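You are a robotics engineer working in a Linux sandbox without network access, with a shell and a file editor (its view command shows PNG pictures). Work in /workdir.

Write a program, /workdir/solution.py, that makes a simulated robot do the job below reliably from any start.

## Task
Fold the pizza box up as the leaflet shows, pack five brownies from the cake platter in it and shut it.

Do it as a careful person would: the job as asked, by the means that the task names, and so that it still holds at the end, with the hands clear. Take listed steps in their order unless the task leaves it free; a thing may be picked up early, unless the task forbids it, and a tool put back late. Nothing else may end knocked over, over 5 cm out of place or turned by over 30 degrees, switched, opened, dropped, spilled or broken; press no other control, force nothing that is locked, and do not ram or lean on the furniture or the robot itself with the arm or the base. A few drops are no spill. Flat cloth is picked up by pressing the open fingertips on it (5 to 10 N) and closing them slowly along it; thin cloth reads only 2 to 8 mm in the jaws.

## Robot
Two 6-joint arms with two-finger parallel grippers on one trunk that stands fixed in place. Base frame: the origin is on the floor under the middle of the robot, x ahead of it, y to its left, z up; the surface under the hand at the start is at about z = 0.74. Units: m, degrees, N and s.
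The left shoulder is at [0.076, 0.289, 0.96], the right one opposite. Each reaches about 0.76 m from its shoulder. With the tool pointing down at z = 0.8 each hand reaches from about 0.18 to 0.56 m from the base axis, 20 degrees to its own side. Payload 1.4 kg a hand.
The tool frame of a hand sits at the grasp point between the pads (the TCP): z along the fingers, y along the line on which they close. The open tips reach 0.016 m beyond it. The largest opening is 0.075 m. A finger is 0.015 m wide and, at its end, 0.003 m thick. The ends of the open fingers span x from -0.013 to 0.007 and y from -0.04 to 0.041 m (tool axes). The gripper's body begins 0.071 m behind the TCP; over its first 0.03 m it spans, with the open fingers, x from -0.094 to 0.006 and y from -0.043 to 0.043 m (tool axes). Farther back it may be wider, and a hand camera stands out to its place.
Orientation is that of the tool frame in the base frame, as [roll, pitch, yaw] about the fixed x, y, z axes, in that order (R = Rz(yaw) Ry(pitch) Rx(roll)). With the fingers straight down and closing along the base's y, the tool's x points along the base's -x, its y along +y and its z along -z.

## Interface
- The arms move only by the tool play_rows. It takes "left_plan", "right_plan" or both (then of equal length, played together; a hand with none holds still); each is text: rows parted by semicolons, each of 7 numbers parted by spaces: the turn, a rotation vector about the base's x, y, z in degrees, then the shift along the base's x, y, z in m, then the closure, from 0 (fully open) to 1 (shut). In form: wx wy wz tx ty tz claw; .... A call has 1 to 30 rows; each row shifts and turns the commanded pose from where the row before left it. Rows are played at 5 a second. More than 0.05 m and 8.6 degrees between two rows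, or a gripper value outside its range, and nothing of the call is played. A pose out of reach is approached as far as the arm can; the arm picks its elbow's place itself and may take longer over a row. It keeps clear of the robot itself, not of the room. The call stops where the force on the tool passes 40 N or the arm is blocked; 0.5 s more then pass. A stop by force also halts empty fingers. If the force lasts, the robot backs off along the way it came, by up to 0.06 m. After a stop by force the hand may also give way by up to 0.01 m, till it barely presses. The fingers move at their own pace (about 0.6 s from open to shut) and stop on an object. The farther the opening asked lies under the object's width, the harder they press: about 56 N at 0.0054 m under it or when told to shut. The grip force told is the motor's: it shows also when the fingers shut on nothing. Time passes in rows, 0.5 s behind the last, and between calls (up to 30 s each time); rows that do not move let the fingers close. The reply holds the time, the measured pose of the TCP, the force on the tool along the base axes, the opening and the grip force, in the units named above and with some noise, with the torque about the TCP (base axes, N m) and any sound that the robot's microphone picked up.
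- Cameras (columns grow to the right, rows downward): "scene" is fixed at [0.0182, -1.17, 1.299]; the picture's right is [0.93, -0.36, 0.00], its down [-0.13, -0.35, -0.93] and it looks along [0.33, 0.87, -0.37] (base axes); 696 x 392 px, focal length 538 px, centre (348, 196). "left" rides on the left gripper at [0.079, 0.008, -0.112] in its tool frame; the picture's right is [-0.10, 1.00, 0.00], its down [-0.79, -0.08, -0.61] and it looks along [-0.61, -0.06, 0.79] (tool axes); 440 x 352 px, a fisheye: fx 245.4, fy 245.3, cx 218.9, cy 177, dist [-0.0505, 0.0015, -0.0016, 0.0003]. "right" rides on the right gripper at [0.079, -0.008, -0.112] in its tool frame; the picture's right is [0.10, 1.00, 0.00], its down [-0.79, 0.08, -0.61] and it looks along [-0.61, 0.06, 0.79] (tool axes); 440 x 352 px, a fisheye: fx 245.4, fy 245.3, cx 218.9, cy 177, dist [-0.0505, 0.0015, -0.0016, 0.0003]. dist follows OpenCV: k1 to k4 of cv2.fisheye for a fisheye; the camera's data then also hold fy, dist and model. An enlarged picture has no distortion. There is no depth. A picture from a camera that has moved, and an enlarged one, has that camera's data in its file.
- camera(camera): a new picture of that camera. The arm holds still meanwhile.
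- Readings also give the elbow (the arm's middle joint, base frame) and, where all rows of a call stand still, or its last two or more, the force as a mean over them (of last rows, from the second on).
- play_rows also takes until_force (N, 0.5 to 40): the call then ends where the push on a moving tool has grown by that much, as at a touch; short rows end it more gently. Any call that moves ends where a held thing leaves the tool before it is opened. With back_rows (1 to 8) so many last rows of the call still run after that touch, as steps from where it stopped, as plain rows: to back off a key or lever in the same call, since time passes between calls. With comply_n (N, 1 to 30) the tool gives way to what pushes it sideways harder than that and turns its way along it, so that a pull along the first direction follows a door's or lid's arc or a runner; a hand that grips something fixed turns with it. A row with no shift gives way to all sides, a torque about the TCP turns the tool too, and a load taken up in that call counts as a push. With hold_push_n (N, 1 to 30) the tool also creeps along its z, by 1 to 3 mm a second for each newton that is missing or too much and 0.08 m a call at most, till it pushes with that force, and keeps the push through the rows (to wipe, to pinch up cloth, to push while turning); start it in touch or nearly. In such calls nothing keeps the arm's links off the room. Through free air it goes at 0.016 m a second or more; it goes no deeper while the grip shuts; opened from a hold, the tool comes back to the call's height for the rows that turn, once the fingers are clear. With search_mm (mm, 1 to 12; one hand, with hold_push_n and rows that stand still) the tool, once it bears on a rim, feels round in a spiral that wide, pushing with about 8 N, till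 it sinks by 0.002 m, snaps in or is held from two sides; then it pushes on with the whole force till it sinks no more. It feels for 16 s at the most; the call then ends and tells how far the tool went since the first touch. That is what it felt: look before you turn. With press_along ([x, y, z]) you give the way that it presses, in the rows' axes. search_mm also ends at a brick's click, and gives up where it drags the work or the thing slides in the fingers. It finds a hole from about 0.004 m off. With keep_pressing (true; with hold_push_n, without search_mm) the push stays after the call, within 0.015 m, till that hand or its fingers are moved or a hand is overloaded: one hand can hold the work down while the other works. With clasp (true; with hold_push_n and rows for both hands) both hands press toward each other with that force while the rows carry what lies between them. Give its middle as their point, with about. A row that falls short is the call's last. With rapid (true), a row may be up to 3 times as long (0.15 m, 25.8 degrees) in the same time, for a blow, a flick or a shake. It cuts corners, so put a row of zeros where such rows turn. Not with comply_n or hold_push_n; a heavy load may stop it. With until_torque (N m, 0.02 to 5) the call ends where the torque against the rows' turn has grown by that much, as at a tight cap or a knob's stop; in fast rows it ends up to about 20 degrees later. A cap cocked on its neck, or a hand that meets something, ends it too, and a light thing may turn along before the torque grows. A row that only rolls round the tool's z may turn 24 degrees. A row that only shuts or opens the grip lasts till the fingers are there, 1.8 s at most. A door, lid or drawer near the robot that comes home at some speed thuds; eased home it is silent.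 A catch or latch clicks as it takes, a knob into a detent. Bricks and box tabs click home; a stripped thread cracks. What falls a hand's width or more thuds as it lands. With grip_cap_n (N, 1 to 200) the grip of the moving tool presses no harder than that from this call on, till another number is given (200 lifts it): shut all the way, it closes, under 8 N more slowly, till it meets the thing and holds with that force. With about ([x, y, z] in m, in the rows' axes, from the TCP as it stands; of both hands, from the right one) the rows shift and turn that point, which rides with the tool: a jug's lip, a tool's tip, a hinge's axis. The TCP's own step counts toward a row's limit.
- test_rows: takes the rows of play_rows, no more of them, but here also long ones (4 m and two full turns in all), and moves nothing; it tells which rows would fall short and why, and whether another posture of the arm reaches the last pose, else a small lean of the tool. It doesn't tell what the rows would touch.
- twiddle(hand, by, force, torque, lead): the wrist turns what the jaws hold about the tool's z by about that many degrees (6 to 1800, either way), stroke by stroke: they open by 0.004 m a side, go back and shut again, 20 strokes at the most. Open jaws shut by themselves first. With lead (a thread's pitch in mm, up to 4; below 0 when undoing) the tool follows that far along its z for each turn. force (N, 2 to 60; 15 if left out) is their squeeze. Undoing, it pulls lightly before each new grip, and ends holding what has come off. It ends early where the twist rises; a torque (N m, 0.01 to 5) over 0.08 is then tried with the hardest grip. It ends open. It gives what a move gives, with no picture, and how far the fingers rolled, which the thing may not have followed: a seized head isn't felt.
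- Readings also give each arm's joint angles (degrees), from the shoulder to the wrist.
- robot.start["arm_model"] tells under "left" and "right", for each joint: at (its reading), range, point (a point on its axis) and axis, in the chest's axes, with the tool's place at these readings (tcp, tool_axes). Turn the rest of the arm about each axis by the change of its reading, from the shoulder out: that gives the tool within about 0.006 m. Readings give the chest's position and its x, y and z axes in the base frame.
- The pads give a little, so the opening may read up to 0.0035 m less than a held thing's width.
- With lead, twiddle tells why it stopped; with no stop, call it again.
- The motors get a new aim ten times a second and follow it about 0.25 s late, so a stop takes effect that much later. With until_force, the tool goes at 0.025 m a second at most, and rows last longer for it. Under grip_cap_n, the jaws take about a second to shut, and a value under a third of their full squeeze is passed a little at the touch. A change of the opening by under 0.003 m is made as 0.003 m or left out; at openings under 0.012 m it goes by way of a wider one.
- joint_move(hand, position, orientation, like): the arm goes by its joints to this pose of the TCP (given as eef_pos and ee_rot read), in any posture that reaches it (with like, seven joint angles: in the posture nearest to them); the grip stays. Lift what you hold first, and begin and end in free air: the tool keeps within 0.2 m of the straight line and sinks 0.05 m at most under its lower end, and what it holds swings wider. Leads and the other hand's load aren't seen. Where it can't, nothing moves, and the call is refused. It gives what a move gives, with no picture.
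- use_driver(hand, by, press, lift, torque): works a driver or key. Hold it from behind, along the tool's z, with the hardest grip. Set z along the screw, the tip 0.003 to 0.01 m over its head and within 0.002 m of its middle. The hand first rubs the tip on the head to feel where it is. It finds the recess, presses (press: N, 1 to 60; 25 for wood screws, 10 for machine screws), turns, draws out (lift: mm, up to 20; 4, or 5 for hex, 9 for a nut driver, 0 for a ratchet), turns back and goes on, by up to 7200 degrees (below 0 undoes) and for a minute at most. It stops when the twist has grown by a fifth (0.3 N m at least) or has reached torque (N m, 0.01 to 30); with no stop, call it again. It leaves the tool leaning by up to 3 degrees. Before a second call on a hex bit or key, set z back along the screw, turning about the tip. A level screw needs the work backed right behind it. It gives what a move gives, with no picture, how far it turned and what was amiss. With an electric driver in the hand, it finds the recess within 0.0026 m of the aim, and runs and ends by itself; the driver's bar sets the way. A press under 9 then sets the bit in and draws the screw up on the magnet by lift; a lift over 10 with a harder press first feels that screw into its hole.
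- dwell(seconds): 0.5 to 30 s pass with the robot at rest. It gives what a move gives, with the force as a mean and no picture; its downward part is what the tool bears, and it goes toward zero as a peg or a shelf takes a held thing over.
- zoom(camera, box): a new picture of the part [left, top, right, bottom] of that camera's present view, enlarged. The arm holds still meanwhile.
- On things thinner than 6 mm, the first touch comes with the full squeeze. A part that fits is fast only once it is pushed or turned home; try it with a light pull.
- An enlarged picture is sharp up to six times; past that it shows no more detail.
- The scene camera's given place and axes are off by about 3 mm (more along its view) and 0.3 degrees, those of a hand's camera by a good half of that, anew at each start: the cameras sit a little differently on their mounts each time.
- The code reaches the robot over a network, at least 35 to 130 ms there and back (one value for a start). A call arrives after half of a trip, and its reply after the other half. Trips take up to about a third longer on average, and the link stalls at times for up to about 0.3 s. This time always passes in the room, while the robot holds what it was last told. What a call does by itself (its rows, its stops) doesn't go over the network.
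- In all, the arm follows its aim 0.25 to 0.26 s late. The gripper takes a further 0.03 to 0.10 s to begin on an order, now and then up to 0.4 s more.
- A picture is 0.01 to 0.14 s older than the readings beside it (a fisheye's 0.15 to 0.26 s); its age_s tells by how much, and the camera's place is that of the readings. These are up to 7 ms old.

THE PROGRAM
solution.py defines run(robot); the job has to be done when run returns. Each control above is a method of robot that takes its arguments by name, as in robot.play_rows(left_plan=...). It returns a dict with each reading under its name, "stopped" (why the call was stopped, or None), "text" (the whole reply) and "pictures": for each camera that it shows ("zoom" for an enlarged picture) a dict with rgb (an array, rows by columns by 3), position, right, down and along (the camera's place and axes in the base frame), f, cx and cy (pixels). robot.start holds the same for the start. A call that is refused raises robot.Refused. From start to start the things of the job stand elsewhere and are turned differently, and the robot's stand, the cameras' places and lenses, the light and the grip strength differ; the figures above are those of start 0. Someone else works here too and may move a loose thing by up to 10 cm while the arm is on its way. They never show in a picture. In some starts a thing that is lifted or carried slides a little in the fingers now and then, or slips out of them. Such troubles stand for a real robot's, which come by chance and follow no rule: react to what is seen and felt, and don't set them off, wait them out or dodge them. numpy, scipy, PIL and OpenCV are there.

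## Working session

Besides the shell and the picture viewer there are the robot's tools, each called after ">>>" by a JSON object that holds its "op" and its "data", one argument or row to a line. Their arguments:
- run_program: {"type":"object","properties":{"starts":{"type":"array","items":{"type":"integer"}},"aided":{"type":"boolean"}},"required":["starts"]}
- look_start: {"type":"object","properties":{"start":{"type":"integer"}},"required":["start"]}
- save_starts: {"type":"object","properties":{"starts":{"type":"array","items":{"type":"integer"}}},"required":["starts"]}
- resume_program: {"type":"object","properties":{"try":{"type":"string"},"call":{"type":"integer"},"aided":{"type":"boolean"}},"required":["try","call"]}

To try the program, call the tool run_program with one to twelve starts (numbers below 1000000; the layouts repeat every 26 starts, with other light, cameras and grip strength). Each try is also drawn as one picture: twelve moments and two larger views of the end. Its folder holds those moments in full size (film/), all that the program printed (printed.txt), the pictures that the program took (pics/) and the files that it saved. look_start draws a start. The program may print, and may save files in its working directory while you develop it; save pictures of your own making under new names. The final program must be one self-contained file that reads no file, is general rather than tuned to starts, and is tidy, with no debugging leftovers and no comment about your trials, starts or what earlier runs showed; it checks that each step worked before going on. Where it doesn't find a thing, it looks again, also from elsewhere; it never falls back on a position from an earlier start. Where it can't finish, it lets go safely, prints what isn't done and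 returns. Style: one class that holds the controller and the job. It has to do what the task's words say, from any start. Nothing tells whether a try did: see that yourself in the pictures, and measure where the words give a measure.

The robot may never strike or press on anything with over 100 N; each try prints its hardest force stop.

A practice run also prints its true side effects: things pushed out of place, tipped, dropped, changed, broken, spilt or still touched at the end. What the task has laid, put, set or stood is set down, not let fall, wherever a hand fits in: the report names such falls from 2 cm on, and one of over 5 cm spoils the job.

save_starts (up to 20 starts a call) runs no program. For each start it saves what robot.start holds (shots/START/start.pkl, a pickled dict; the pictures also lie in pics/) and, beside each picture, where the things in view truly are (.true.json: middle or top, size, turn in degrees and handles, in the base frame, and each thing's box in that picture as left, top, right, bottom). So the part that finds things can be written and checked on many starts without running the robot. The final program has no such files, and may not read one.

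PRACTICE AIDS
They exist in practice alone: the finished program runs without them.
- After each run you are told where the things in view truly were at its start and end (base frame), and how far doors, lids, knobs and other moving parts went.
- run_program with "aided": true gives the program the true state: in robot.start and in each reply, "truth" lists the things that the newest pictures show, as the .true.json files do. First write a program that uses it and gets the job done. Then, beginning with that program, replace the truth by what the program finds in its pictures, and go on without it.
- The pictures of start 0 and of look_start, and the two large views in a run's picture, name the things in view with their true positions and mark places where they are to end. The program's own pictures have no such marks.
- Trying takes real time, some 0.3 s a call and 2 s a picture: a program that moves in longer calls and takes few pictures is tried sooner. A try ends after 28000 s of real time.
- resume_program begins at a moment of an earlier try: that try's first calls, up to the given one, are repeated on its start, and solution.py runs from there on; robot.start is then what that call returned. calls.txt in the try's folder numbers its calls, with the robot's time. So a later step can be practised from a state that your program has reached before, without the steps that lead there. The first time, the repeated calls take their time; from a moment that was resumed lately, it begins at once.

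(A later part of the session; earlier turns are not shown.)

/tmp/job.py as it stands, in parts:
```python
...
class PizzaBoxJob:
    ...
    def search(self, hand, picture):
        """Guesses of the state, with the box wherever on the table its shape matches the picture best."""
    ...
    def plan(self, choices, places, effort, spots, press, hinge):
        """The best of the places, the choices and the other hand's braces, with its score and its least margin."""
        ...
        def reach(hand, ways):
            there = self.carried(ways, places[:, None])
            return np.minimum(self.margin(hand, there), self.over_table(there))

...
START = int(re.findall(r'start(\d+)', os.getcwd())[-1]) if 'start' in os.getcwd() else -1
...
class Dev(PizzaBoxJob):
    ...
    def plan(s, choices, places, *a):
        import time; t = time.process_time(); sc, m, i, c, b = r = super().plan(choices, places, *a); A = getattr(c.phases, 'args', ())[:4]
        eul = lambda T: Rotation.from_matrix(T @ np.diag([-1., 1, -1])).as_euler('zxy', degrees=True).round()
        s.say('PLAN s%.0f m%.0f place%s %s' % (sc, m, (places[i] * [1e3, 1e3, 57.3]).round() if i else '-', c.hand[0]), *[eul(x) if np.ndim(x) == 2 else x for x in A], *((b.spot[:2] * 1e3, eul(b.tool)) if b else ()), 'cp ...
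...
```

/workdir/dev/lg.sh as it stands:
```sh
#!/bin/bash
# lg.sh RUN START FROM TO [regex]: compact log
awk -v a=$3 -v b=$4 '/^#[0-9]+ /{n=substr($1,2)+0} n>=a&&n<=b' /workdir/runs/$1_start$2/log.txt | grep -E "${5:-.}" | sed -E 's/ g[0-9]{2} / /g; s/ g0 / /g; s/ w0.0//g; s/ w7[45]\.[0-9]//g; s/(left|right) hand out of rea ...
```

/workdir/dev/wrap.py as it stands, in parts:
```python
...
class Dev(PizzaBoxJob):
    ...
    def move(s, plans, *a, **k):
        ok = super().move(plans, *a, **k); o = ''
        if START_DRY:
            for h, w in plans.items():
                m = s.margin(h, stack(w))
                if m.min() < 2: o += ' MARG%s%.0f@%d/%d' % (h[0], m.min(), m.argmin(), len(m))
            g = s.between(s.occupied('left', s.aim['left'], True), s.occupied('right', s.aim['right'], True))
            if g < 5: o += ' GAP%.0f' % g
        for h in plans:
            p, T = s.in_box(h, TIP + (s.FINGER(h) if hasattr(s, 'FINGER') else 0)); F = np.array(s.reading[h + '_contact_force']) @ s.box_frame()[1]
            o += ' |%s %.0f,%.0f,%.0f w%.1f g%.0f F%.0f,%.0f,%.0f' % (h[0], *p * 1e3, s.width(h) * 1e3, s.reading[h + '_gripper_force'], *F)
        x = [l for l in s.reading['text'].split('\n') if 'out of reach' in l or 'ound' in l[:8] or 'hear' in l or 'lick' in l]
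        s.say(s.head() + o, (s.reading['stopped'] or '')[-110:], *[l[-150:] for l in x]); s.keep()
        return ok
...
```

```bash
cd /workdir; W=170 dev/lg.sh 054 1 14 106
```

```text
#14 survey SEE r ok 0.99 165 est 316,-23,-5.8 
MARK stage1 #14 
EDGES table 0.170 platter 0.521 loose [[ 562. 82.9 0. 8.4]
 [ 561.3 159.5 0. 8.1]
 [ 556.9 -152.9 6. 8.8]
 [ 556.1 0. 0. 9.1]
 [ 556.7 -77.5 0. 8.9]]
PLAN s4 m17 place- r far side -0.04 [90. 0. 0.] 6 [-20. 85.] [ 45. -30. -0.]
PLAN s4 m17 place- r far side -0.04 [90. 0. 0.] 6 [-20. 85.] [ 45. -30. -0.]
#15 arrange |r 112,-41,85 F-2,-2,0 
#16 arrange SEE r ok 0.96 137 est 315,-26,-5.7 
#17 brace |l -25,86,26 F-0,0,-0 
#18 brace |l -27,87,17 F-1,1,0 
#19 brace |l -19,85,21 F0,1,-0 
#20 brace |l -21,85,4 F-0,-2,22 
#21 brace SEE r ok 0.93 127 est 315,-25,-5.7 
#22 pinch |r 114,-40,9 F-1,-0,0 
#23 pinch |r 115,-43,8 F0,2,-0 
#24 pinch |r 113,-43,11 F1,-0,-0 
#25 pinch |r 116,-37,2 F1,-0,19 
#26 pinch |r 114,-37,2 w68.3 F1,1,20 
#27 pinch fS=2 |r 99,-36,22 w50.5 F2,1,9 
#28 pinch |r 116,-38,96 F-2,-1,-0 
#29 fold_side SEE r ok 0.94 126 est 317,-27,-6.0 
#30 pinch |r 114,-43,6 F0,-0,1 
#31 pinch |r 115,-42,6 F1,1,-1 
#32 pinch |r 115,-38,15 F2,0,-0 
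#33 pinch |r 116,-39,2 F0,1,20 
#34 pinch |r 115,-39,2 w65.3 g8 F0,0,20 
#35 pinch B324,-22,-5.0 fS=44 |r 107,-37,24 w56.7 g4 F5,1,9 
#36 pinch B323,-22,-5.0 fS=17 |r 117,-43,96 F-2,-1,-0 
#37 fold_side SEE r ok 0.97 127 est 315,-26,-6.6 fS~16(17)±2
#38 pinch |r 114,-45,6 F-0,-0,0 
#39 pinch |r 113,-42,4 F1,1,0 
#40 pinch |r 119,-38,20 F1,0,-1 
MISS r 8
#41 pinch |r 119,-33,97 F-1,-0,1 
#42 fold_side SEE r ok 0.96 124 est 315,-26,-6.7 fS~15(17)±2
#43 sweep |r 119,-39,19 F1,0,0 
#45 recover B276,13,-32.0 fS=16 |l 4,94,4 F-1,-0,26 
#45 sweep |r 27,-70,8 F0,-1,0 |l 4,94,4 F-1,-0,26 ol passed its limit at 40 N (the readings are from after the stop); the commanded pose is now the measured one
#46 sweep fS=22 |r 71,-45,42 F-1,-2,0 |l 2,94,4 F1,1,25 
#47 sweep |r 74,-43,108 F0,1,-1 
#48 fold_side SEE r FAIL 0.16 16 anew est 315,-26,-6.7 fS~60(22)±22 fFE~-10(0)±10 fBE~-10(0)±10
#49 let_go |l -6,96,98 F-0,0,-0 
#50 overhead |r -24,-74,212 F2,0,1 
#51 fold_side SEE r ok 0.90 189 anew est 268,8,-32.7 fS~29(22)±6 fFE~-10(0)±10 fBE~-7(0)±5
PLAN s7 m14 place- r far side -0.075 [90. 0. 0.] 6 [-60. 50.] [ 45. -30. -0.]
#52 arrange |r 116,-76,93 F0,0,1 
#53 arrange SEE r ok 0.96 130 est 267,11,-32.6 fS~25(22)±3
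#54 brace |l -57,54,28 F1,0,1 
#55 brace |l -64,48,21 F-1,-0,1 
#56 brace |l -61,49,5 F-1,1,27 
#57 brace SEE r ok 0.95 134 est 267,11,-32.6 fS~23(22)±2
#58 sweep |r 114,-78,18 F-0,-0,1 
#59 sweep |r 114,-78,19 F-0,-1,0 
#60 sweep fBE=-17 fS=143 fFE=-17 |r 42,-73,17 F3,-0,28 |l -60,48,5 F-0,-0,26 
#61 sweep fBE=-3 fS=76 fFE=-3 |r 80,-73,40 F-1,2,1 |l -60,49,4 F0,1,25 
#62 sweep |r 80,-77,108 F1,1,-1 
#63 fold_side SEE r ok 0.89 92 est 267,12,-32.7 fS~74(76)±1 fFE~-10(-3)±10 fBE~-1(-3)±1
PLAN s-77 m-25 place- l near side 0.075 [90. 0. 0.] 6 [20. 0.] [0. 0. 0.]
PLAN s-7 m16 place[375. 0. -7.] l near side 0.075 [-90. 0. 0.] 6 [-20. -85.] [ 0. 30. 0.]
SLIDE to 375,0,-7
#64 let_go |l -60,44,103 F0,1,0 
#65 slide_box |l 4,133,32 F0,-0,-0 |r 42,-185,33 F-1,-1,1 
#66 slide_box |l -6,128,2 F-0,1,8 |r 36,-197,6 F-0,-1,9 OOR robot 0.005
#67 slide_box |l -56,119,3 F-1,-2,7 |r -161,-195,5 F0,-1,9 OOR robot 0.026
#68 slide_box |l -56,120,3 F-3,0,3 |r -161,-195,6 F-0,0,9 OOR robot 0.034
#69 slide_box B277,13,-32.0 |l -47,121,3 F-2,-0,3 |r -161,-195,6 F-1,-0,8 OOR robot 0.033
#70 slide_box |l -46,119,2 F0,-1,3 |r -162,-195,6 F1,-1,6 OOR robot 0.001
#71 slide_box B278,15,-32.0 |l -41,125,106 F-0,0,-2 |r -154,-189,111 F-0,-1,-0 
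#72 slide_box SEE l ok 0.85 95 anew est 267,15,-32.6 fS~74(76)±2 fFE~-5(-3)±2 fBE~-1(-3)±1
#73 slide_box SEE r ok 0.62 84 est 268,14,-32.5 fS~75(76)±1 fFE~-5(-3)±2 fBE~-1(-3)±1
PLAN s-79 m-26 place- l near side 0.075 [90. 0. 0.] 6 [-20. 0.] [0. 0. 0.]
PLAN s-11 m16 place[375. 0. -7.] l near side 0.075 [-90. 0. 0.] 6 [-20. -85.] [ 0. 30. 0.]
SLIDE to 375,0,-7
#74 slide_box |l -0,132,31 F-0,1,0 |r 39,-186,31 F-0,1,1 
#75 slide_box |l -5,129,3 F0,0,9 |r 39,-194,5 F-0,-0,7 OOR robot 0.005
#76 slide_box |l -58,122,3 F-3,-0,7 |r -158,-192,5 F-2,-2,10 OOR robot 0.03
#77 slide_box |l -57,122,3 F-2,-1,3 |r -157,-191,5 F-1,-1,9 OOR robot 0.025
#78 slide_box |l -57,123,3 F-4,0,4 |r -157,-191,5 F-0,-1,8 OOR robot 0.033
#79 slide_box |l -55,121,4 F2,-2,5 |r -158,-192,5 F-1,-1,6 OOR robot 0.001
#80 slide_box |l -64,131,111 F-1,-0,-0 |r -153,-191,111 F1,1,-1 
#81 slide_box SEE l ok 0.82 97 anew est 267,15,-32.6 fS~75(76)±1 fFE~-5(-3)±2 fBE~-1(-3)±1
#82 slide_box SEE r ok 0.62 77 est 267,14,-32.4 fS~75(76)±1 fFE~-5(-3)±2 fBE~-1(-3)±1
PLAN s-81 m-27 place- l near side 0.075 [90. 0. 0.] 6 [-20. 0.] [0. 0. 0.]
PLAN s-15 m16 place[375. 0. -7.] l near side 0.075 [-90. 0. 0.] 6 [-20. -85.] [ 0. 30. 0.]
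SLIDE to 375,0,-7
#83 slide_box |l 4,129,33 F0,-0,0 |r 39,-187,31 F0,-1,0 
#84 slide_box |l -4,130,3 F-1,-0,9 |r 37,-197,5 F-0,-1,10 OOR robot 0.005
#85 slide_box |l -55,122,3 F-1,-2,8 |r -160,-193,5 F0,-2,9 OOR robot 0.026
#86 slide_box |l -56,122,3 F-2,-0,5 |r -160,-193,5 F-0,-2,8 OOR robot 0.034
#87 slide_box |l -51,123,3 F-2,0,2 |r -160,-192,5 F-0,-1,10 OOR robot 0.034
#88 slide_box |l -49,121,3 F2,-0,5 |r -161,-194,5 F-0,-1,3 OOR robot 0.001
#89 slide_box |l -51,131,107 F-0,1,-0 |r -161,-195,111 F0,-0,-1 
#90 slide_box SEE l ok 0.82 93 anew est 267,15,-32.7 fS~75(76)±1 fFE~-5(-3)±1 fBE~-1(-3)±1
#91 slide_box SEE r FAIL 0.59 79 anew est 267,15,-32.7 fS~75(76)±1 fFE~-5(-3)±1 fBE~-1(-3)±1
#92 overhead |r 73,-88,205 F0,-1,-1 
#93 slide_box SEE r ok 0.93 185 est 267,15,-32.6 fS~75(76)±1 fFE~-5(-3)±1 fBE~-1(-3)±1
PLAN s-81 m-26 place- l near side 0.075 [90. 0. 0.] 6 [-20. 0.] [0. 0. 0.]
PLAN s-19 m16 place[375. 0. -7.] l near side 0.075 [-90. 0. 0.] 6 [-20. -85.] [ 0. 30. 0.]
SLIDE to 375,0,-7
#94 slide_box |l 7,129,35 F-0,-0,1 |r 38,-187,25 F-0,1,1 
#95 slide_box |l -5,130,24 F-0,0,1 |r 39,-194,26 F0,1,-1 
#96 slide_box |l -3,131,4 F-0,-0,8 |r 40,-191,5 F1,-0,6 OOR robot 0.004
#97 slide_box |l -55,122,3 F-3,-0,6 |r -154,-188,5 F1,-1,6 OOR robot 0.034
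#98 slide_box |l -55,122,3 F-3,-1,2 |r -155,-188,5 F1,-0,6 OOR robot 0.036
#99 slide_box |l -54,122,3 F-3,-1,3 |r -155,-188,5 F0,0,6 OOR robot 0.037
#100 slide_box |l -53,120,4 F2,-1,7 |r -156,-189,5 F-1,-3,7 OOR robot 0.002
#101 slide_box B278,16,-32.0 |l -60,131,106 F0,-0,-1 |r -147,-184,110 F-0,-0,-0 
#102 slide_box SEE l ok 0.81 92 anew est 267,16,-32.5 fS~75(76)±1 fFE~-5(-3)±1 fBE~-1(-3)±1
#103 slide_box SEE r ok 0.88 82 est 267,16,-32.4 fS~75(76)±1 fFE~-5(-3)±1 fBE~-1(-3)±1
PLAN s-80 m-26 place- l near side 0.075 [90. 0. 0.] 6 [-20. 0.] [0. 0. 0.]
PLAN s-80 m-26 place- l near side 0.075 [90. 0. 0.] 6 [-20. 0.] [0. 0. 0.]
GIVEUP the box cannot be brought to where it can be worked on
MARK stop #103 fFE=-3 fBE=-3 fS=76
#104 retire |l -10,137,107 F0,0,-1 |r 46,-184,111 F0,1,-0 
#105 park |l -201,385,229 F-0,0,-0 
#106 park |r 276,-373,226 F-0,1,-1 
MARK end #106 fFE=-3 fBE=-3 fS=76
```

```bash
cd /workdir; ls runs/054_start1 | head -20; sed -n 38,41p runs/054_start1/calls.txt | cut -c1-420; du -sh runs
```

```text
calls.txt
film
film.png
log.txt
pics
pics.pkl
printed.txt
snaps.pkl
solution.py
38 78.2 s play_rows
39 79.1 s play_rows
40 80.1 s play_rows
41 83.5 s play_rows
2.2G	runs
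```

```bash
cd /workdir; cat > dev/ev.py <<'EOF'
# ev.py RUN START FROM TO: only the events
import sys,re
run,start,a,b=sys.argv[1],sys.argv[2],int(sys.argv[3]),int(sys.argv[4]); n=0; out=[]; last=None; plan=None
for l in open('/workdir/runs/%s_start%s/log.txt'%(run,start)):
    m=re.match(r'#(\d+) t\d+ (\w+):\d+(.*)',l)
    if m: n=int(m.group(1))
    if not a<=n<=b: continue
    if l.startswith('PLAN'): plan=re.sub(r'\s+',' ',re.sub(r' cpu.*|place-|\.(?=[ \]])','',l)).strip().replace('[ ','[').replace('-0]','0]'); continue
    if plan: out.append('\n'+plan[5:]+' :'); plan=None
    if not m:
        if l.startswith(('MISS','GIVE')): out.append(l.strip().replace(' ',''))
        elif l.startswith('MARK'): out.append('\n'+l.strip())
        continue
    ev=re.split(r'\||SEE',m.group(3))[0].strip(); x=''
    if 'FAIL' in l: x+=' FAIL'
    if 'passed its limit' in l or 'measured one' in l: x+=' STOP'
    o=re.search(r'(left|right) hand out of reach.*(would meet the|joint) ([a-z0-9]+)',l)
    if o: x+=' OOR'+o.group(1)[0]+o.group(3)[:3]
    elif 'out of reach' in l: x+=' OOR'
    if 'lick' in l: x+=' click'
    if ev or x:
        ev=re.sub(r'\.0\b','',ev)
        out.append('%s%d %s%s;'%(m.group(2)[:5] if m.group(2)!=last else '',n,ev,x)); last=m.group(2)
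print(' '.join(out))
EOF
for s in 4 6 8; do echo; echo "=== $s"; python3 dev/ev.py 054 $s 14 $( [ $s = 4 ] && echo 133 || echo 240); done
```

```text
=== 4

MARK stage1 #14 t22 
s-8 m9 place[401 100 7] l far side 0.075 [-90 0 0] 6 [-60 -50] [0 30 0] : slide19 B404,118,4; 21 B399,117,6; 22 B399,116,6; 
s1 m10 l far side 0.075 [-90 0 0] 6 [-20 -85] [0 18 0] : MISSr6 
s0 m10 l far side 0.075 [-90 0 0] 6 [-20 -85] [0 18 0] : MISSl6 MISSl7 pinch50 B399,116,7 fS=11; sweep56 B395,118,9 fFE=-40 fS=151 nBE=1 fBE=-40; 57 fFE=-25 fS=80 fBE=-25; 
s-18 m2 place[485 150 -7] l near side 0.075 [90 0 0] 6 [-20 -85] [0 18 0] : slide63 B460,149,-1; 64 B468,151,-2; 65 B469,151,-3; 66 B470,151,-3; 
s-19 m-1 place[497 50 0] l near side 0.075 [90 0 0] 6 [-20 -50] [-45 0 0] : 73 B491,72,-1 fFE=-24; 
s-7 m-1 l near side 0.075 [90 0 0] 6 [-20 -50] [0 30 0] : pinch91 nS=14; 92  OORl4; 100 B492,71,-1 nS=57; 101 nS=27 OORl4; recov106 B501,68,-5 nS=81; sweep106  STOP; 107 B502,68,-5 nS=51; 108 nS=43; 
s-15 m-1 place[497 50 0] l near side 0.075 [90 0 0] 6 [-20 -50] [0 30 0] : slide111 fFE=-20; MISSl9r8 115 B496,56,0; 
s-10 m-2 l near side 0.075 [90 0 0] 6 [-20 -50] [-45 0 0] : sweep130 B500,56,-2 nFE=-41 nS=151 nBE=-41; 131 nFE=-24 nS=80 nBE=-24; 
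MARK stage2 #133 t237 nS=80 nBE=-24 nFE=-24 fBE=-24 fS=79 fFE=-20 
s8 m16 place[473 50 0] l inner wall -0.022 [0 0 0] :

=== 6

MARK stage1 #14 t23 
s-4 m16 place[287 50 0] r far side -0.075 [90 0 0] 6 [-20 85] [45 -18 0] : slide17 B288,18,3; 
s2 m20 r far side -0.075 [90 0 0] 6 [20 85] [45 -18 0] : MISSl7 
s2 m20 r far side -0.075 [90 0 0] 6 [20 85] [45 -18 0] : pinch36 B288,18,4; 37 B288,18,3 fS=14; 45 B287,18,3 fS=56; 46 fS=25; MISSr6 
s3 m20 r far side -0.075 [90 0 0] 6 [20 85] [45 -18 0] : recov58 B242,31,-10 fS=46; sweep58  STOP; 59 fS=43; 
s-2 m9 r far side -0.075 [90 0 0] 6 [20 85] [45 -18 0] : recov68 B241,31,-10 FW=1 fFE=-11 fS=126 nFE=1; sweep68  OORrrob; 69 B241,31,-10 tilt1 fFE=-1 fS=71 BW=-1; 70 fS=67 nS=3; 
s-2 m8 r far side -0.075 [90 0 0] 6 [20 85] [45 -18 0] : arran72 B242,31,-10 BW=0 nS=1; recov78 B241,33,-11 fFE=-8 fS=127; sweep78  OORrrob; 79 B242,33,-11 tilt1 fFE=-1 fS=71 BW=-1; 80 B242,33,-11 nS=5; 
s-27 m0 place[347 100 -7] r near side -0.075 [90 0 0] -2 [-20 85] [0 -30 0] : let_g82 B242,33,-10 BW=-0; slide86 FW=-0; 87 B350,86,-9; 88 B347,85,-8; 89 B329,75,-6; 
s-24 m1 place[347 100 -7] r near side -0.075 [90 0 0] -2 [-20 85] [0 -30 0] : 95 B357,91,-7; 
s-14 m0 r near side -0.075 [90 0 0] -2 [-20 85] [0 -30 0] : arran99 nS=1; MISSl7 
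s-16 m2 r near side -0.04 [90 0 0] -2 [60 85] [45 -30 0] : brace107 fFE=-5 fS=64; MISSr7 pinch114  OORrrob; MISSr6 122  OORrrob; 
s-16 m1 r near side -0.04 [90 0 0] -2 [60 85] [45 -30 0] : 137  OORrrob; 143  OORrrob; 149  OORrrob; 
s-16 m1 r near side -0.04 [90 0 0] -2 [60 85] [45 -30 0] : 164  OORrrob; 170  OORrrob; 176  OORrrob; 
s-16 m1 r near side -0.04 [90 0 0] -2 [60 85] [45 -30 0] : 191  OORrrob; 197  OORrrob; 203  OORrrob; sweep210  STOP; 
s-16 m1 r near side -0.04 [90 0 0] -2 [60 85] [45 -30 0] : pinch219  OORrrob; MISSr6 230  OORrrob; 231 fFE=-4; GIVEUPthenearsidedoesnotstayup 
MARK stop #239 t472 fS=63 fFE=-4

=== 8

MARK stage1 #14 t22 
s3 m13 r far side -0.04 [90 0 0] 6 [-20 85] [45 -30 0] : brace19 B287,-87,-9; pinch25 fS=9; MISSr5 38 B286,-86,-9 fS=50; 39 B286,-86,-10 fS=21; sweep44 B285,-86,-10 fS=146 fBE=-27 fFE=-27; 45 fS=77 fBE=-9 fFE=-9; 
s-39 m-7 place[346 0 -7] r near side -0.04 [90 0 0] 6 [-20 85] [45 -30 0] : slide53 B343,-17,-6; 
s-40 m-6 place[346 0 -7] r near side -0.04 [90 0 0] 6 [20 85] [45 -30 0] : 63 B355,-1,-6; 
s-28 m-4 r near side -0.04 [90 0 0] -2 [60 85] [45 -30 0] : brace72 B356,-1,-7 fFE=-10 fS=67; pinch74  OORrrob; 75  OORrrob; 76  OORrrob; MISSr10 79  OORrrob; 80  OORrrob; 81  OORrrob; MISSr41 84  OORrrob; 85  OORrrob; 86  OORrrob; MISSr41 
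s-35 m-11 l near side 0.075 [90 0 0] 6 [-20 0] [0 18 0] : GIVEUPtheboxcannotbebroughttowhereitcanbeworkedon 
MARK stop #95 t177 fFE=-10 fS=67 fBE=-9 
MARK end #99 t194 fFE=-10 fS=67 fBE=-9
```

```bash
cd /workdir; for s in "13 242" "20 132" "0 136" "9 123" "24 279" "7 190"; do set -- $s; echo; echo "=== $1"; python3 dev/ev.py 054 $1 15 $2 | sed -E 's/ [fn][FB]E=-?[0-9]+//g; s/ (BW|FW|L|IW|WT)=-?[0-9]\b//g; s/ [a-z_]*[0-9]+ ?;//g'; done
```

```text
=== 13
slide17 B413,58,-2; 19 B414,59,-3; 
s-1 m4 l far side 0.075 [90 0 0] 6 [-20 -50] [-45 18 0] : pinch35 fS=8; MISSl12 47 B415,59,-3; 48 B413,59,-2; sweep54 B405,63,3 fS=10; 
s1 m6 l far side 0.075 [90 0 0] 6 [-20 -50] [-45 18 0] : pinch65 B402,64,4 fS=14; MISSl6 78 B398,64,6; sweep84 B394,65,8; 
s3 m14 l far side 0.075 [-90 0 0] 6 [-20 -85] [0 18 0] : MISSl7 pinch105 B391,65,10 fS=49; 106 fS=21; MISSl10 
s3 m11 l far side 0.075 [-90 0 0] 6 [-20 -85] [0 18 0] : sweep116 B380,67,15 fS=85; 117 B376,68,17 fS=45; fold_119  FAIL; let_g120 B375,68,17; 
s-1 m13 place[397 100 0] l far side 0.075 [-90 0 0] 6 [-20 -85] [0 18 0] : slide126 B389,90,6; 127 B389,91,6; 128 B389,91,5; 
s1 m6 l far side 0.075 [90 0 0] 6 [-20 -50] [-45 18 0] : sweep140 B380,94,10 fS=138; 141 B379,94,10 fS=74; 
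s-15 m3 place[493 50 0] l near side 0.075 [90 0 0] 6 [-20 -50] [0 30 0] : slide149 B466,54,5; 151 B463,53,7; 
s-13 m3 place[493 50 0] l near side 0.075 [90 0 0] 6 [-20 -50] [0 30 0] : MISSl6r11 159 B498,39,2; 160 B499,39,2; 161 B483,44,4; 
s-16 m3 place[493 50 0] l near side 0.075 [90 0 0] 6 [-20 -50] [0 30 0] : 169 B492,42,1; 
s-6 m-1 l near side 0.075 [90 0 0] 6 [-20 -50] [-45 0 0] : brace177 fS=73; MISSl6 pinch183 B494,40,1; 190 B501,36,1; 198 B508,32,1; 199 B509,32,1; sweep205  OORloth; 
s-6 m2 l near side 0.075 [90 0 0] 6 [-20 -50] [0 30 0] : MISSl8 pinch226 nS=5; 227 B509,31,0; 234 B513,30,-1 nS=19; 235 B515,28,-2; sweep239 B516,28,-2 nS=155; 240 nS=82; 
MARK stage2 #242 t474 nS=82 fS=73 
s8 m16 place[493 50 0] l inner wall -0.022 [0 0 0] :

=== 20

MARK stage1 #16 t24 
s5 m11 l far side 0.075 [-90 0 0] 6 [-60 -50] [-45 18 0] : pinch27 fS=4; 35 B375,53,2 fS=13; 42 B375,54,2; 43 B374,54,2 fS=51; 44 fS=21; MISSl8 
s6 m12 l far side 0.075 [-90 0 0] 6 [-60 -50] [-45 18 0] : MISSl8 
s6 m12 l far side 0.075 [-90 0 0] 6 [-60 -50] [-45 18 0] : arran58 B374,55,2; sweep63 fS=94; 64 B366,60,6 fS=71; 
s-5 m17 place[408 100 -7] l near side 0.075 [90 0 0] 6 [20 -85] [0 0 0] : slide70 B383,87,-2; 71 B385,89,-4; 
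s-5 m16 place[408 100 -7] l near side 0.075 [90 0 0] 6 [20 -85] [0 0 0] : 79 B388,90,-5; 80 B396,91,-7; 
s4 m12 l near side 0.075 [90 0 0] 6 [20 -85] [0 0 0] : MISSr9 
s4 m12 l near side 0.075 [90 0 0] 6 [20 -85] [0 0 0] : pinch98 nS=4; 106 B397,91,-8 nS=42; 107 nS=19; 114 nS=65; 115 nS=30; sweep120 B401,94,-10 nS=87; 121 B402,94,-10 nS=63; 122 nS=46; 
s8 m16 l near side 0.075 [90 0 0] 6 [20 -85] [0 0 0] : 129 B406,96,-12 nS=104; 130 nS=73; 131 nS=70; 
MARK stage2 #132 t252 nS=70 fS=71

=== 0
slide17 B372,31,6; 18 B371,31,6; 19 B371,32,6; 
s5 m10 l far side 0.075 [-90 0 0] 6 [-20 -50] [-45 18 0] : MISSr8 
s5 m11 l far side 0.075 [-90 0 0] 6 [-60 -50] [0 30 0] : brace32 B371,33,6; pinch38 fS=14; MISSl7 MISSl9 MISSl11 
s5 m11 l far side 0.075 [-90 0 0] 6 [-60 -50] [0 30 0] : MISSl6 68 fS=60; 69 fS=26; MISSl6 
s5 m11 l far side 0.075 [-90 0 0] 6 [-60 -50] [0 30 0] : arran76 B371,34,6; sweep81 fS=148; 82 fS=78; 
s-10 m8 place[446 50 -7] l near side 0.075 [90 0 0] 6 [20 -50] [0 18 0] : let_g85 B369,35,6; slide88 B420,51,-1; 89 B427,52,-2; 
s-9 m8 place[446 50 -7] l near side 0.075 [90 0 0] 6 [20 -50] [0 18 0] : 97 B431,52,-4; 98 B434,51,-5; 99 B438,50,-6; 
s1 m7 l near side 0.075 [90 0 0] 6 [20 -50] [0 18 0] : MISSl6 pinch119 B438,50,-7 nS=11; 126 B438,50,-6; 127 B439,50,-7 nS=54; 128 nS=24; sweep133 B440,51,-7 nS=156; 134 nS=82; 
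MARK stage2 #136 t249 nS=82 fS=77 
s8 m23 place[422 50 0] l inner wall -0.022 [0 0 0] :

=== 9
pinch25 fS=5; MISSl10 MISSl8 sweep41 B357,61,3; 42 fS=7; 
s5 m15 l far side 0.075 [-90 0 0] 6 [-20 -85] [-45 18 0] : pinch52 B353,61,4 fS=40; 53 fS=18; sweep58 B350,62,5 fS=141; 59 fS=75; 
s-1 m13 place[403 50 -7] l near side 0.075 [90 0 0] 6 [20 -50] [0 0 0] : slide66 B367,55,1; 67 B375,53,-2; 
s-1 m13 place[403 50 -7] l near side 0.075 [90 0 0] 6 [20 -50] [0 0 0] : MISSl9r5 76 B399,49,-5; 78 B397,50,-5; 
s5 m8 l near side 0.075 [90 0 0] 6 [20 -50] [0 0 0] : MISSr11 
s5 m8 l near side 0.075 [90 0 0] 6 [20 -50] [0 0 0] : pinch98 nS=3; 106 nS=17; 114 nS=65; 115 nS=30; sweep120 nS=122; 121 B399,51,-5 nS=73; 
MARK stage2 #123 t233 nS=73 fS=74

=== 24
slide17 B397,43,-1; 18 B386,50,3; 
s4 m14 l far side 0.075 [-90 0 0] -2 [-60 -50] [0 30 0] : brace28 B385,50,3; MISSl6 MISSl10 pinch44 B386,50,3; 45 fS=2; MISSl6 
s4 m14 l far side 0.075 [-90 0 0] -2 [-60 -50] [0 30 0] : MISSl8 MISSl6 MISSl6 MISSl8 
s5 m14 l far side 0.075 [-90 0 0] -2 [-60 -50] [0 30 0] : 81  STOP; 82 B385,50,3; 89 fS=12; 96  STOP; sweep102 B382,52,5 fS=148; 103 fS=78; 
s-12 m9 place[470 100 0] l near side 0.075 [90 0 0] 6 [-20 -85] [0 18 0] : slide110 B453,95,3; 111 B453,95,2; 
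s-11 m9 place[470 100 0] l near side 0.075 [90 0 0] 6 [-20 -85] [0 18 0] : MISSl5r8 118 B472,106,1; 
s-1 m8 l near side 0.075 [90 0 0] 6 [-20 -85] [0 18 0] : pinch134 nS=4; 141  STOP; 149 nS=13; sweep155 B505,79,-18 nS=7; 156 nS=16; fold_158  FAIL; 161  FAIL; 163  FAIL; 
s-7 m8 place[470 100 0] l near side 0.075 [90 0 0] 6 [-20 -85] [0 18 0] : slide169 B487,100,-6; 
s-7 m-0 l near side 0.04 [90 0 0] 6 [20 -85] [0 18 0] : MISSl6 pinch181  OORl4; 188  STOP; 189  OORl4; 197 nS=59; 198 nS=27 OORl4; sweep204 B498,100,-10 nS=86; 205 B498,101,-10 nS=57; 206 nS=46; 
s-8 m4 place[470 100 0] l near side 0.04 [90 0 0] 6 [20 -85] [0 18 0] : MISSl12r5 slide213 B486,107,-2; 215 B484,106,-3; 
s-4 m1 l near side 0.04 [90 0 0] 6 [20 -85] [0 18 0] : sweep227 B506,102,-13 nS=83; 228 nS=46; 
s-8 m4 place[470 100 0] l near side 0.04 [90 0 0] 6 [20 -85] [0 18 0] : slide236 B489,107,-2; 238 B484,103,-5; 239 B484,103,-6; 
s-5 m0 l near side 0.04 [90 0 0] 6 [20 -85] [0 18 0] : sweep251 B500,104,-12 nS=84; 252 B501,104,-12 nS=54; 253 nS=47; 
s-8 m4 place[470 100 0] l near side 0.04 [90 0 0] 6 [20 -85] [0 18 0] : slide259 B486,106,-5; 260 B484,106,-4; 
s-4 m1 l near side 0.04 [90 0 0] 6 [20 -85] [0 18 0] : brace266 fS=77; sweep272 B505,105,-14 nS=82; 273 nS=47; GIVEUPthenearsidedoesnotstayup 
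MARK stop #275 t502 nS=47 fS=77 
MARK end #279 t512 nS=47 fS=77

=== 7
slide17 B400,108,-1; 18 B396,106,0; 19 B395,105,0; 
s3 m13 l far side 0.075 [-90 0 0] 6 [-20 -85] [0 18 0] : pinch35 fS=8; 43 B391,105,1 fS=13; 51 B386,105,3 fS=44; 52 fS=19; recov56 B339,93,17 fS=45; sweep56  STOP; 57 fS=42; fold_59  FAIL; 
s-0 m15 place[364 100 0] l far side 0.075 [-90 0 0] 6 [-20 -85] [0 18 0] : slide66 B348,93,7; 67 B360,92,2; 68 B361,92,1; 
s2 m10 l far side 0.075 [-90 0 0] 6 [-20 -85] [0 18 0] : sweep82 B338,92,11 fS=88; 83 B338,92,12 fS=48; fold_85  FAIL; 
s-0 m15 place[364 100 0] l far side 0.075 [-90 0 0] 6 [-20 -85] [0 18 0] : slide92 B343,93,5; 93 B357,92,1; 94 B361,92,-1; 
s2 m11 l far side 0.075 [-90 0 0] 6 [-20 -85] [0 18 0] : arran99  FAIL; sweep110 B338,93,10 fS=87; 111 fS=48; fold_113  FAIL; 
s-0 m15 place[364 100 0] l far side 0.075 [-90 0 0] 6 [-20 -85] [0 18 0] : slide121 B349,93,4; 122 B352,93,3; 
s-3 m1 l far side 0.075 [90 0 0] 6 [-20 -50] [0 18 0] : sweep135 fS=143; 136 fS=76; 
s-13 m8 place[472 100 0] l near side 0.075 [90 0 0] 6 [-20 -85] [0 18 0] : slide144 B460,90,0; 
s-11 m8 place[472 100 0] l near side 0.075 [90 0 0] 6 [-20 -85] [0 18 0] : 153 B468,89,-1; 154 B472,89,-1; 
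s-1 m8 l near side 0.075 [90 0 0] 6 [-20 -85] [0 18 0] : MISSl5 pinch173 nS=10; 181 B473,89,-1 nS=51; 182 B474,89,-2 nS=22; sweep187 B477,88,-3 nS=155; 188 nS=82; 
MARK stage2 #190 t385 nS=82 fS=76
```

```bash
cd /workdir; for s in "4 134 431" "0 137 501" ; do set -- $s; echo; echo "=== $1"; python3 dev/ev.py 054 $1 $2 $3 | sed -E 's/ (BW|L)=-?[0-9]\b//g; s/ [a-z_]*[0-9]+ ?;//g; s/\[-?0\.[01] -?0\.[01] 0\] //'; done
```

```text
=== 4
slide138 B474,54,0; 
s14 m15 l inner wall -0.022 [0 0 0] : pinch148 B474,56,0; 149 B474,54,0 WT=7; 150 B474,53,0; 156 B474,56,0; 157 B474,47,0 IW=10 WT=28; 158 B474,46,0 IW=0 WT=12; 
MARK stage3 #159 t285 nS=80 nBE=-24 nFE=-24 WT=12 fBE=-24 fS=79 fFE=-20 
s2 m15 place[413 50 0] r far back ear [0.1 -0.1 0 ] [-60 0 -15] 155 [0 70] [45 0 0] : slide164 B418,54,-1; 166 B419,54,0; 
s10 m15 r far back ear [0.1 -0.1 0 ] [-60 0 -15] 155 [0 70] [45 0 0] : nudge178 fBE=159 fS=77; 179 fBE=82; 
s9 m15 r near back ear [-0.1 -0.1 0 ] [60 0 0] 155 [0 70] [0 -18 0] : 192 B419,55,0 nBE=30 nS=93 fS=79; 193 nBE=4 nS=80; 
s10 m16 l far front ear [0.1 0.1 0 ] [60 0 -15] 155 [0 -70] [0 0 0] : 205 fFE=153 fS=69; 206 fFE=79; 
s10 m15 l near front ear [-0.1 0.1 0 ] [-60 0 -15] 155 [0 -70] [0 0 0] : 211 nFE=151 nS=75; 212 nFE=78; 
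MARK stage4 #215 t377 nS=75 nBE=4 nFE=78 WT=12 fBE=82 fS=69 fFE=79 
s9 m13 l far side [0.1 0.1 0 ] [90 0 -15] 98 [-30 -40] [0 0 -18] : 224 fS=92; 225 fS=80; 
s11 m15 l near side [-0.1 0.1 0 ] [0 0 0] 98 [0 -40] [0 0 0] : 239 nS=90 OORloth; 240 nS=81; 
s10 m16 l [-30 -85] [0 0 0] : hook252 IW=11 WT=31 FW=50; 253 IW=13 WT=84 FW=52 nS=78; 254 IW=2 WT=41 FW=24; 
s14 m17 l [-30 -85] [0 0 0] : arran256 fS=79; MISSl6 roll261 B419,54,0; 
s14 m17 l [-30 -85] [0 0 0] : MISSl6 267 nS=77; 
s14 m18 l [-30 -85] [0 0 0] : 273 IW=11 WT=71 FW=79 nFE=98 fFE=98 nS=79; 274 IW=14 WT=78 FW=84 nFE=108 fFE=107 nS=85; 275 IW=19 WT=89 FW=80 nFE=103 fFE=103 nS=92; 276 IW=30 WT=82; 277 IW=37 WT=77 nFE=101 fFE=101; 278 IW=46 WT=71 FW=82 nFE=100 fFE=100; 279 IW=51 WT=69 nFE=98 fFE=98; recov281 WT=67 IW=76 FW=86 nFE=89 fFE=89 nS=89; roll282 WT=71; 283 WT=77 IW=90 FW=90 nFE=90 fFE=91; 284 WT=71 IW=109 fFE=90; 285 WT=70; let_g286 IW=61 WT=47 FW=51 nFE=80 fFE=80 nS=81; 
s4 m4 l -0.016 : park287 fS=81; lock293 IW=65 WT=45 FW=60 nFE=92 fFE=92; 294 B418,54,0 IW=72 WT=48 FW=66 nFE=96 fFE=97 nS=91 fS=92; 295 B417,58,1 IW=61 FW=51 nFE=80 fFE=80 nS=81 fS=81; 
s4 m4 l 0.05 : 
s4 m4 l 0.05 : 302 B410,34,2 WT=49 FW=26 fFE=77 nFE=78 fS=80; 303 B409,20,5 WT=56 IW=77 FW=0 fS=81; 304 IW=61 WT=48 FW=14 fS=80; 
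s4 m4 l -0.05 : 
s4 m4 l -0.05 : arran308  FAIL; 310  FAIL; lock314 IW=65 WT=49; 315 B405,12,8 WT=56 IW=75 FW=3; 316 IW=61 WT=48 FW=15; 
s14 m16 l [-30 -70] [0 0 0] : arran318  FAIL; 
s14 m16 l [-30 -70] [0 0 0] : 322  FAIL; roll331 IW=54 WT=40 FW=35 fFE=79 nS=79; 332 FW=39 WT=42; recov334 B405,10,8 WT=43 IW=45; 337 WT=30 FW=63 IW=20 nFE=81 nS=76 fFE=81; roll339 B405,10,7 WT=14 FW=79 IW=9 nFE=86 fFE=86; 340 IW=31 WT=34 nFE=78 FW=38 fFE=79; 
s4 m4 l -0.016 : park342 fS=76; arran344  FAIL; MISSl8 
s4 m4 l 0.05 : lock357 FW=1; 358 B406,10,7 FW=16; 
s4 m4 l -0.05 : 364 B396,9,9 nFE=76 nS=81; 365 B395,9,9 nFE=59 FW=12; 366 nFE=61 FW=15 nS=79; 
s14 m15 l [-30 -70] [0 0 0] : arran368  FAIL; roll377 IW=49 WT=65 FW=27 nFE=78 fFE=71 nS=76; 378 FW=1 WT=50; 379 WT=54 FW=11; 380 IW=54 WT=68 FW=14; recov382 B396,3,9 IW=43 WT=43 FW=13; 384 B397,-4,9 IW=41 WT=41 FW=16; roll385 WT=45; 386 B397,-5,9 IW=34 WT=51 FW=14; 389 WT=41 FW=27; 
s14 m15 l [-30 -70] [0 0 0] : arran390 fS=79; roll394 IW=49 FW=80 nFE=98 fFE=101; 395 IW=58 WT=34 FW=93 nFE=117 nS=82 fFE=120; 396 IW=60; 397 IW=61 nS=84; 398 WT=36; 399 FW=92 nS=85; 400 IW=63 WT=38; 401 IW=76 WT=30 FW=90 nFE=114 nS=88 fFE=117; 402 IW=83 FW=87 WT=68 nFE=89 nS=89 fFE=89; 403 IW=95 FW=89 WT=75; 404 IW=110 FW=90 WT=70; 405 IW=109; let_g406 IW=62 WT=42 nFE=80 FW=52 nS=81 fFE=80; 
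s4 m4 l -0.016 : lock411 IW=70 WT=50 FW=63 nFE=95 fFE=96 nS=90 fS=90; 412 nFE=94 fFE=94; 413 B395,-3,10 IW=62 WT=42 nFE=80 FW=52 fFE=80 nS=81 fS=80; 
s4 m4 l 0.05 : 419 fFE=101 IW=67 FW=66 fS=82 nFE=100 nS=82; 420 fFE=97 IW=78 FW=69 fS=92 nFE=96 nS=92; 421 B391,-1,10 IW=62 fFE=80 FW=52 fS=80 nFE=80 nS=81; 
s4 m4 l -0.05 : 425 IW=63; 426 B392,-1,10; 427 IW=66 nFE=99 FW=66 fFE=100 fS=81; 428 nFE=96 IW=78 WT=43 FW=70 nS=92 fFE=97 fS=92; 429 B390,3,10 IW=62 WT=42 nFE=80 FW=52 nS=81 fFE=80 fS=80; GIVEUPthefrontwalldoesnotlock 
MARK stop #429 t760 nS=81 nBE=4 nFE=80 FW=52 WT=42 IW=62 fBE=82 fS=80 fFE=80 
MARK end #431 t764 nS=81 nBE=4 nFE=80 FW=52 WT=42 IW=62 fBE=82 fS=80 fFE=80

=== 0
MISSl2r9 slide142 B427,51,-1; 143 B425,51,-1; 144 B418,51,0; 145 B416,51,0; 
s14 m24 l inner wall -0.022 [0 0 0] : pinch154 B416,54,0; 155 B416,52,0 WT=5 IW=-1; 162 B416,55,0; 163 B416,51,0 WT=7; 164 B416,50,0; 170 B416,54,0; 171 B416,47,0; 172 B417,46,0; 178 B416,50,0; 179 B417,40,-1 IW=10 WT=26; 180 B417,39,-1 IW=0 WT=10; 
MARK stage3 #181 t334 nFE=-28 nBE=-30 WT=10 nS=81 fFE=-11 fS=77 fBE=-11 
s9 m12 r far back ear [0.1 -0.1 0 ] [-60 0 -15] 155 [0 70] [0 0 0] : nudge189 fBE=156 fS=72; 190 fBE=81; 
s9 m15 r near back ear [-0.1 -0.1 0 ] [60 0 0] 155 [0 70] [0 -18 0] : 202 B417,40,-1 nBE=40 nS=90; 203 B419,39,0 nBE=7 nS=82; 
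s7 m14 l far front ear [0.1 0.1 0 ] [0 0 -15] 155 [0 -70] [-45 0 0] : let_g204 B418,39,0; MISSl5 
s8 m17 l near front ear [-0.1 0.1 0 ] [-60 0 0] 155 [-30 -70] [0 18 0] : arran218  FAIL; nudge230 nFE=152 nS=72; 231 nFE=79; 
s6 m14 l far front ear [0.1 0.1 0 ] [0 0 -15] 155 [-30 -70] [-45 0 0] : 245 fFE=152 fS=72; 246 fFE=79 fS=76; 
MARK stage4 #249 t445 nFE=79 nBE=7 WT=10 nS=72 fFE=79 fS=76 fBE=80 
s2 m7 l far side [0.1 0.1 0 ] [90 0 -15] 98 [0 -70] [-45 0 0] : brace253  OORroth; nudge262 fS=92; 263 fS=78; 
s12 m18 l near side [-0.1 0.1 0 ] [45 0 0] 98 [0 -70] [-45 0 0] : 268 nS=92; 269 nS=82; 
s13 m15 l [0 -70] [-45 0 0] : hook280 IW=11 WT=29 FW=49; 281 IW=12 WT=88 FW=48 nS=81; 282 IW=2 WT=43 FW=22; 
s13 m16 l [0 -70] [-45 0 0] : roll289 WT=71 IW=10 FW=84 nFE=99 fFE=104 nS=82; 290 WT=88 IW=13 FW=86 nFE=102 fFE=110 nS=90; 291 IW=15; 292 WT=84 IW=22 nFE=99 fFE=108; 293 WT=81 IW=26 nFE=94 fFE=107 nS=89; 294 WT=77 IW=34 nFE=89 fFE=105 nS=87; 295 WT=69 IW=48 FW=87 fFE=103; recov297 IW=55 WT=67 fFE=99 nS=86; 300 WT=83 fFE=89 nS=89; roll301 IW=60 WT=86 FW=88; 302 IW=74 WT=88 FW=89; 303 IW=89 WT=78; 304 IW=93 WT=76; 305 IW=96 WT=74 FW=90; 306 IW=54 WT=51 FW=52 nFE=81 nS=82 fFE=80; 
s13 m17 l [0 -70] [-45 0 0] : 312 IW=56 WT=40 FW=80 nFE=91 fFE=97 nS=80; 313 IW=64 WT=38 FW=89 nFE=103 fFE=109 nS=84; 314 IW=71 WT=35 FW=91 nFE=105 fFE=111 nS=86; 315 FW=88 IW=84 WT=72 nFE=89 fFE=89 nS=89; 316 IW=78; 317 IW=80; 318 IW=91 FW=89 WT=78; 319 IW=110 FW=90 WT=70; 320 IW=60 WT=49 FW=52 nFE=81 nS=82 fFE=81; 
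s4 m4 l -0.016 : park322 fS=82; lock328 IW=64 WT=47 FW=63 nFE=96 fFE=96 nS=84 fS=84; 329 IW=68 WT=52 nFE=94 fFE=94 nS=91 fS=91; 330 B418,40,0 IW=60 WT=49 FW=52 nFE=81 fFE=82 nS=82 fS=82; 
s4 m4 l 0.05 : 336 fFE=98 IW=65 WT=47 FW=63 fS=84 nFE=97 nS=84; 337 fFE=95 IW=69 WT=51 fS=90 nFE=94 nS=90; 338 B417,40,0 IW=60 fFE=82 WT=49 FW=52 fS=82 nFE=81 nS=82; 
s4 m4 l -0.05 : 344 nFE=98 IW=64 WT=48 FW=64 nS=84 fFE=98 fS=84; 345 nFE=96 IW=71 WT=49 nS=91 fFE=96 fS=91; 346 B415,43,1 IW=60 nFE=81 FW=52 nS=82 fFE=82 fS=82; 
s14 m15 l [-30 -50] [0 0 0] : roll355 IW=56 WT=42 FW=77 nFE=87 nS=81 fFE=96; 356 IW=67 WT=37 FW=84 nFE=95 nS=83 fFE=105; 357 FW=88 IW=94 WT=66 nFE=90 fFE=90 nS=89; 358 FW=87 IW=81; 359 IW=84 nS=88; 360 IW=98 WT=73 FW=89; 361 B415,42,1 IW=110 WT=70 FW=90; 362 IW=62 WT=49 nS=83 FW=53 nFE=82 fFE=82; 
s4 m4 l -0.016 : lock370 IW=65 WT=47 FW=61 nFE=94 fFE=94 nS=84 fS=84; 371 IW=70 WT=50 FW=62 nS=90 fS=90; 372 B415,44,1 IW=62 WT=49 FW=52 nFE=82 fFE=82 nS=83 fS=83; 
s4 m4 l 0.05 : MISSl7 
s4 m4 l -0.05 : 384 nFE=91 IW=69 WT=51 FW=61 nS=90 fFE=92 fS=90; 385 nFE=90 fFE=91; 386 B414,46,1 IW=62 nFE=82 WT=49 FW=52 nS=83 fFE=82 fS=82; 
s14 m16 l [-30 -70] [0 0 0] : MISSr8 
s14 m14 l [-30 -50] [0 0 0] : MISSr7 
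s14 m16 l [-30 -70] [0 0 0] : roll407 IW=57 WT=44 FW=73 nFE=86 fFE=86 nS=82; 408 WT=46; 409 WT=47 nS=83; 410 WT=49 FW=71; 411 WT=51 nS=84; 412 IW=56 WT=53 FW=70; 413 IW=54 WT=54 nS=85; 414 IW=52 WT=66 FW=61 nFE=88 fFE=88 nS=90; 416 IW=58 WT=61 FW=62; 417 IW=60 WT=59 nFE=90 fFE=89; 419 nFE=89; 420 IW=61 WT=49 nS=82 FW=52 nFE=82 fFE=82; 
s14 m16 l [-30 -70] [0 0 0] : 426 IW=58 WT=41 FW=77 nFE=87 fFE=96; 427 IW=69 WT=39 FW=82 nFE=92 fFE=102 nS=84; 428 FW=88 IW=92 WT=65 nFE=90 fFE=90 nS=89; 429 IW=80 FW=86 WT=62; 430 IW=84 WT=65 FW=88 nS=87; 431 IW=99 WT=69 FW=89; 432 B414,45,1 IW=110 WT=70 FW=90 nS=88; 433 IW=62 WT=48 FW=53 nS=83 nFE=82 fFE=82; 
s4 m4 l -0.016 : lock441 IW=64 FW=61 nFE=94 fFE=94 nS=84 fS=84; 442 IW=69 WT=51 FW=63 nS=90 fS=90; 443 B413,46,1 IW=62 WT=49 nFE=82 FW=52 fFE=82 nS=83 fS=83; 
s5 m5 l 0.05 : 449 fFE=93 IW=64 WT=47 FW=60 nFE=92; 450 fFE=96 IW=72 WT=48 FW=64 fS=91 nFE=95 nS=91; 451 B412,47,1 IW=62 fFE=82 FW=52 fS=83 nFE=82 nS=83; 
s4 m4 l -0.05 : 457 nFE=96 IW=66 WT=47 FW=62 nS=84 fFE=96 fS=84; 458 nFE=93 IW=69 WT=51 nS=90 fFE=94 fS=90; 459 B410,50,1 IW=62 nFE=82 WT=49 FW=52 nS=83 fFE=82 fS=83; 
s14 m16 l [-30 -70] [0 0 0] : MISSr7 
s14 m16 l [-30 -70] [0 0 0] : roll472 WT=42 FW=79 nFE=89 fFE=97; 473 IW=83 FW=84 WT=48 fFE=89 nS=87; 474 IW=85 WT=54 FW=86; 475 IW=87 FW=88 WT=64; 476 IW=97 WT=71; 477 IW=111 FW=90 WT=69; 478 IW=63 WT=48 FW=53 nFE=82 nS=83 fFE=82; 
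s4 m4 l -0.016 : lock485 IW=69 WT=51 FW=62 nFE=91 fFE=92 nS=90 fS=90; 486 nFE=90 fFE=91; 487 B410,51,1 IW=63 WT=49 FW=52 nFE=82 fFE=82 nS=83 fS=83; 
s5 m5 l 0.05 : MISSl5 
s4 m4 l -0.05 : MISSl5 499 WT=48; GIVEUPthefrontwalldoesnotlock 
MARK stop #499 t900 nFE=82 nBE=7 FW=52 WT=48 IW=63 nS=83 fFE=83 fS=82 fBE=80 
MARK end #501 t903 nFE=82 nBE=7 FW=52 WT=48 IW=63 nS=83 fFE=83 fS=82 fBE=80
```

```bash
cd /workdir; W=190 dev/lg.sh 048 1 214 250; echo; W=190 dev/lg.sh 054 4 279 295
```

```text
#228 park B373,-2,0.0 WT=72 IW=107 FW=90 nFE=90 nS=88 fS=88 nBE=71 fBE=78 |r -51,-449,225 F2,-1,0 
#229 steps |l -20,25,85 w62.9 F2,-1,0 OOR 6 0.003
#230 steps |l -20,25,83 F1,-1,1 OOR 6 0.018
#231 steps |l -20,25,83 F0,-1,1 OOR 6 0.018
#233 steps SEE l ok 0.92 121 est 359,-3,-0.6 FW~90(90)±1 WT~72(72)±1 IW~107(107)±2 fS~87(88)±1 fFE~89(90)±1 fBE~78(78)±1 nS~88(88)±1 nFE~90(90)±2 nBE~71(71)±2
#235 steps |l -12,95,83 F-0,1,0 
#236 steps |l -17,100,73 F2,-0,-0 
#237 steps |l -16,96,76 F1,-1,0 
#238 go WT=76 IW=104 |l -18,95,56 F-0,1,4 
touch [] {}
#239 go WT=80 IW=99 |l -18,93,56 F-0,-0,13 heard: click, click
press ['heard: click, click'] {}
#240 go WT=83 IW=96 |l -17,93,55 F0,-0,18 
press [] {}
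#241 go WT=89 IW=90 |l -19,94,53 F0,1,27 
press [] {}
#242 steps |l -16,93,119 F-1,-0,-0 
MARK pressed #242 IW=90 WT=89 FW=89 fFE=90 nFE=90 nBE=71 fBE=78 fS=89 nS=89
#243 steps |l -29,24,86 w64.0 F-2,1,1 OOR 6 0.003
#244 steps |l -27,25,86 F-1,0,-0 OOR 6 0.019
#245 steps |l -25,24,85 F-0,-1,0 OOR 6 0.02
#246 steps SEE l ok 0.89 127 est 360,-3,-0.6 FW~91(89)±1 WT~72(89)±1 IW~107(90)±2 fS~88(89)±1 fFE~89(90)±1 fBE~79(78)±1 nS~88(89)±1 nFE~89(90)±1 nBE~71(71)±2
MARK end #247 IW=90 WT=89 FW=89 fFE=90 nFE=90 nBE=71 fBE=78 fS=89 nS=89

#279 roll IW=51 WT=69 nFE=98 fFE=98 |l -12,86,34 w43.7 F-0,-1,2 
#281 recover WT=67 IW=76 FW=86 nFE=89 fFE=89 nS=89 |r -29,-86,3 F-1,0,19 
#282 roll WT=71 |l -12,90,25 w28.3 g1 F-1,1,2 
#282 roll |l -12,90,25 w28.3 g1 F-1,1,2 
#283 roll WT=77 IW=90 FW=90 nFE=90 fFE=91 |l -13,95,24 w15.1 F-2,3,2 
#284 roll WT=71 IW=109 fFE=90 |l -12,98,24 w8.4 F0,-0,5 
#285 roll WT=70 |l -13,99,99 w26.6 F-1,1,-1 
#286 let_go IW=61 WT=47 FW=51 nFE=80 fFE=80 nS=81 |r -26,-84,99 F1,-0,-0 
PLAN s4 m4 place- l -0.016
PLAN s4 m4 place- l -0.016
#287 park fS=81 |r -111,-494,232 F0,-0,1 
#288 arrange |l -12,94,104 F2,-0,-0 
#289 arrange SEE l ok 0.76 99 est 419,50,-0.9 FW~90(51)±1 WT~72(47)±3 IW~107(61)±3 fS~81(81)±1 fFE~89(80)±2 fBE~84(82)±4 nS~83(81)±1 nFE~89(80)±2 nBE~78(4)±7
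#290 lock |l -16,95,77 F1,-1,1 
#291 lock |l -20,97,64 F-2,1,1 
#292 lock |l -15,96,67 F0,0,-0 
#293 lock IW=65 WT=45 FW=60 nFE=92 fFE=92 |l -12,85,61 F0,-1,12 
#294 lock B418,54,0.0 IW=72 WT=48 FW=66 nFE=96 fFE=97 nS=91 fS=92 |l -13,78,52 F1,-2,25 
#295 lock B417,58,1.0 IW=61 FW=51 nFE=80 fFE=80 nS=81 fS=81 |l -14,94,123 F-1,1,-1 
PLAN s4 m4 place- l 0.05
PLAN s4 m4 place- l 0.05
```

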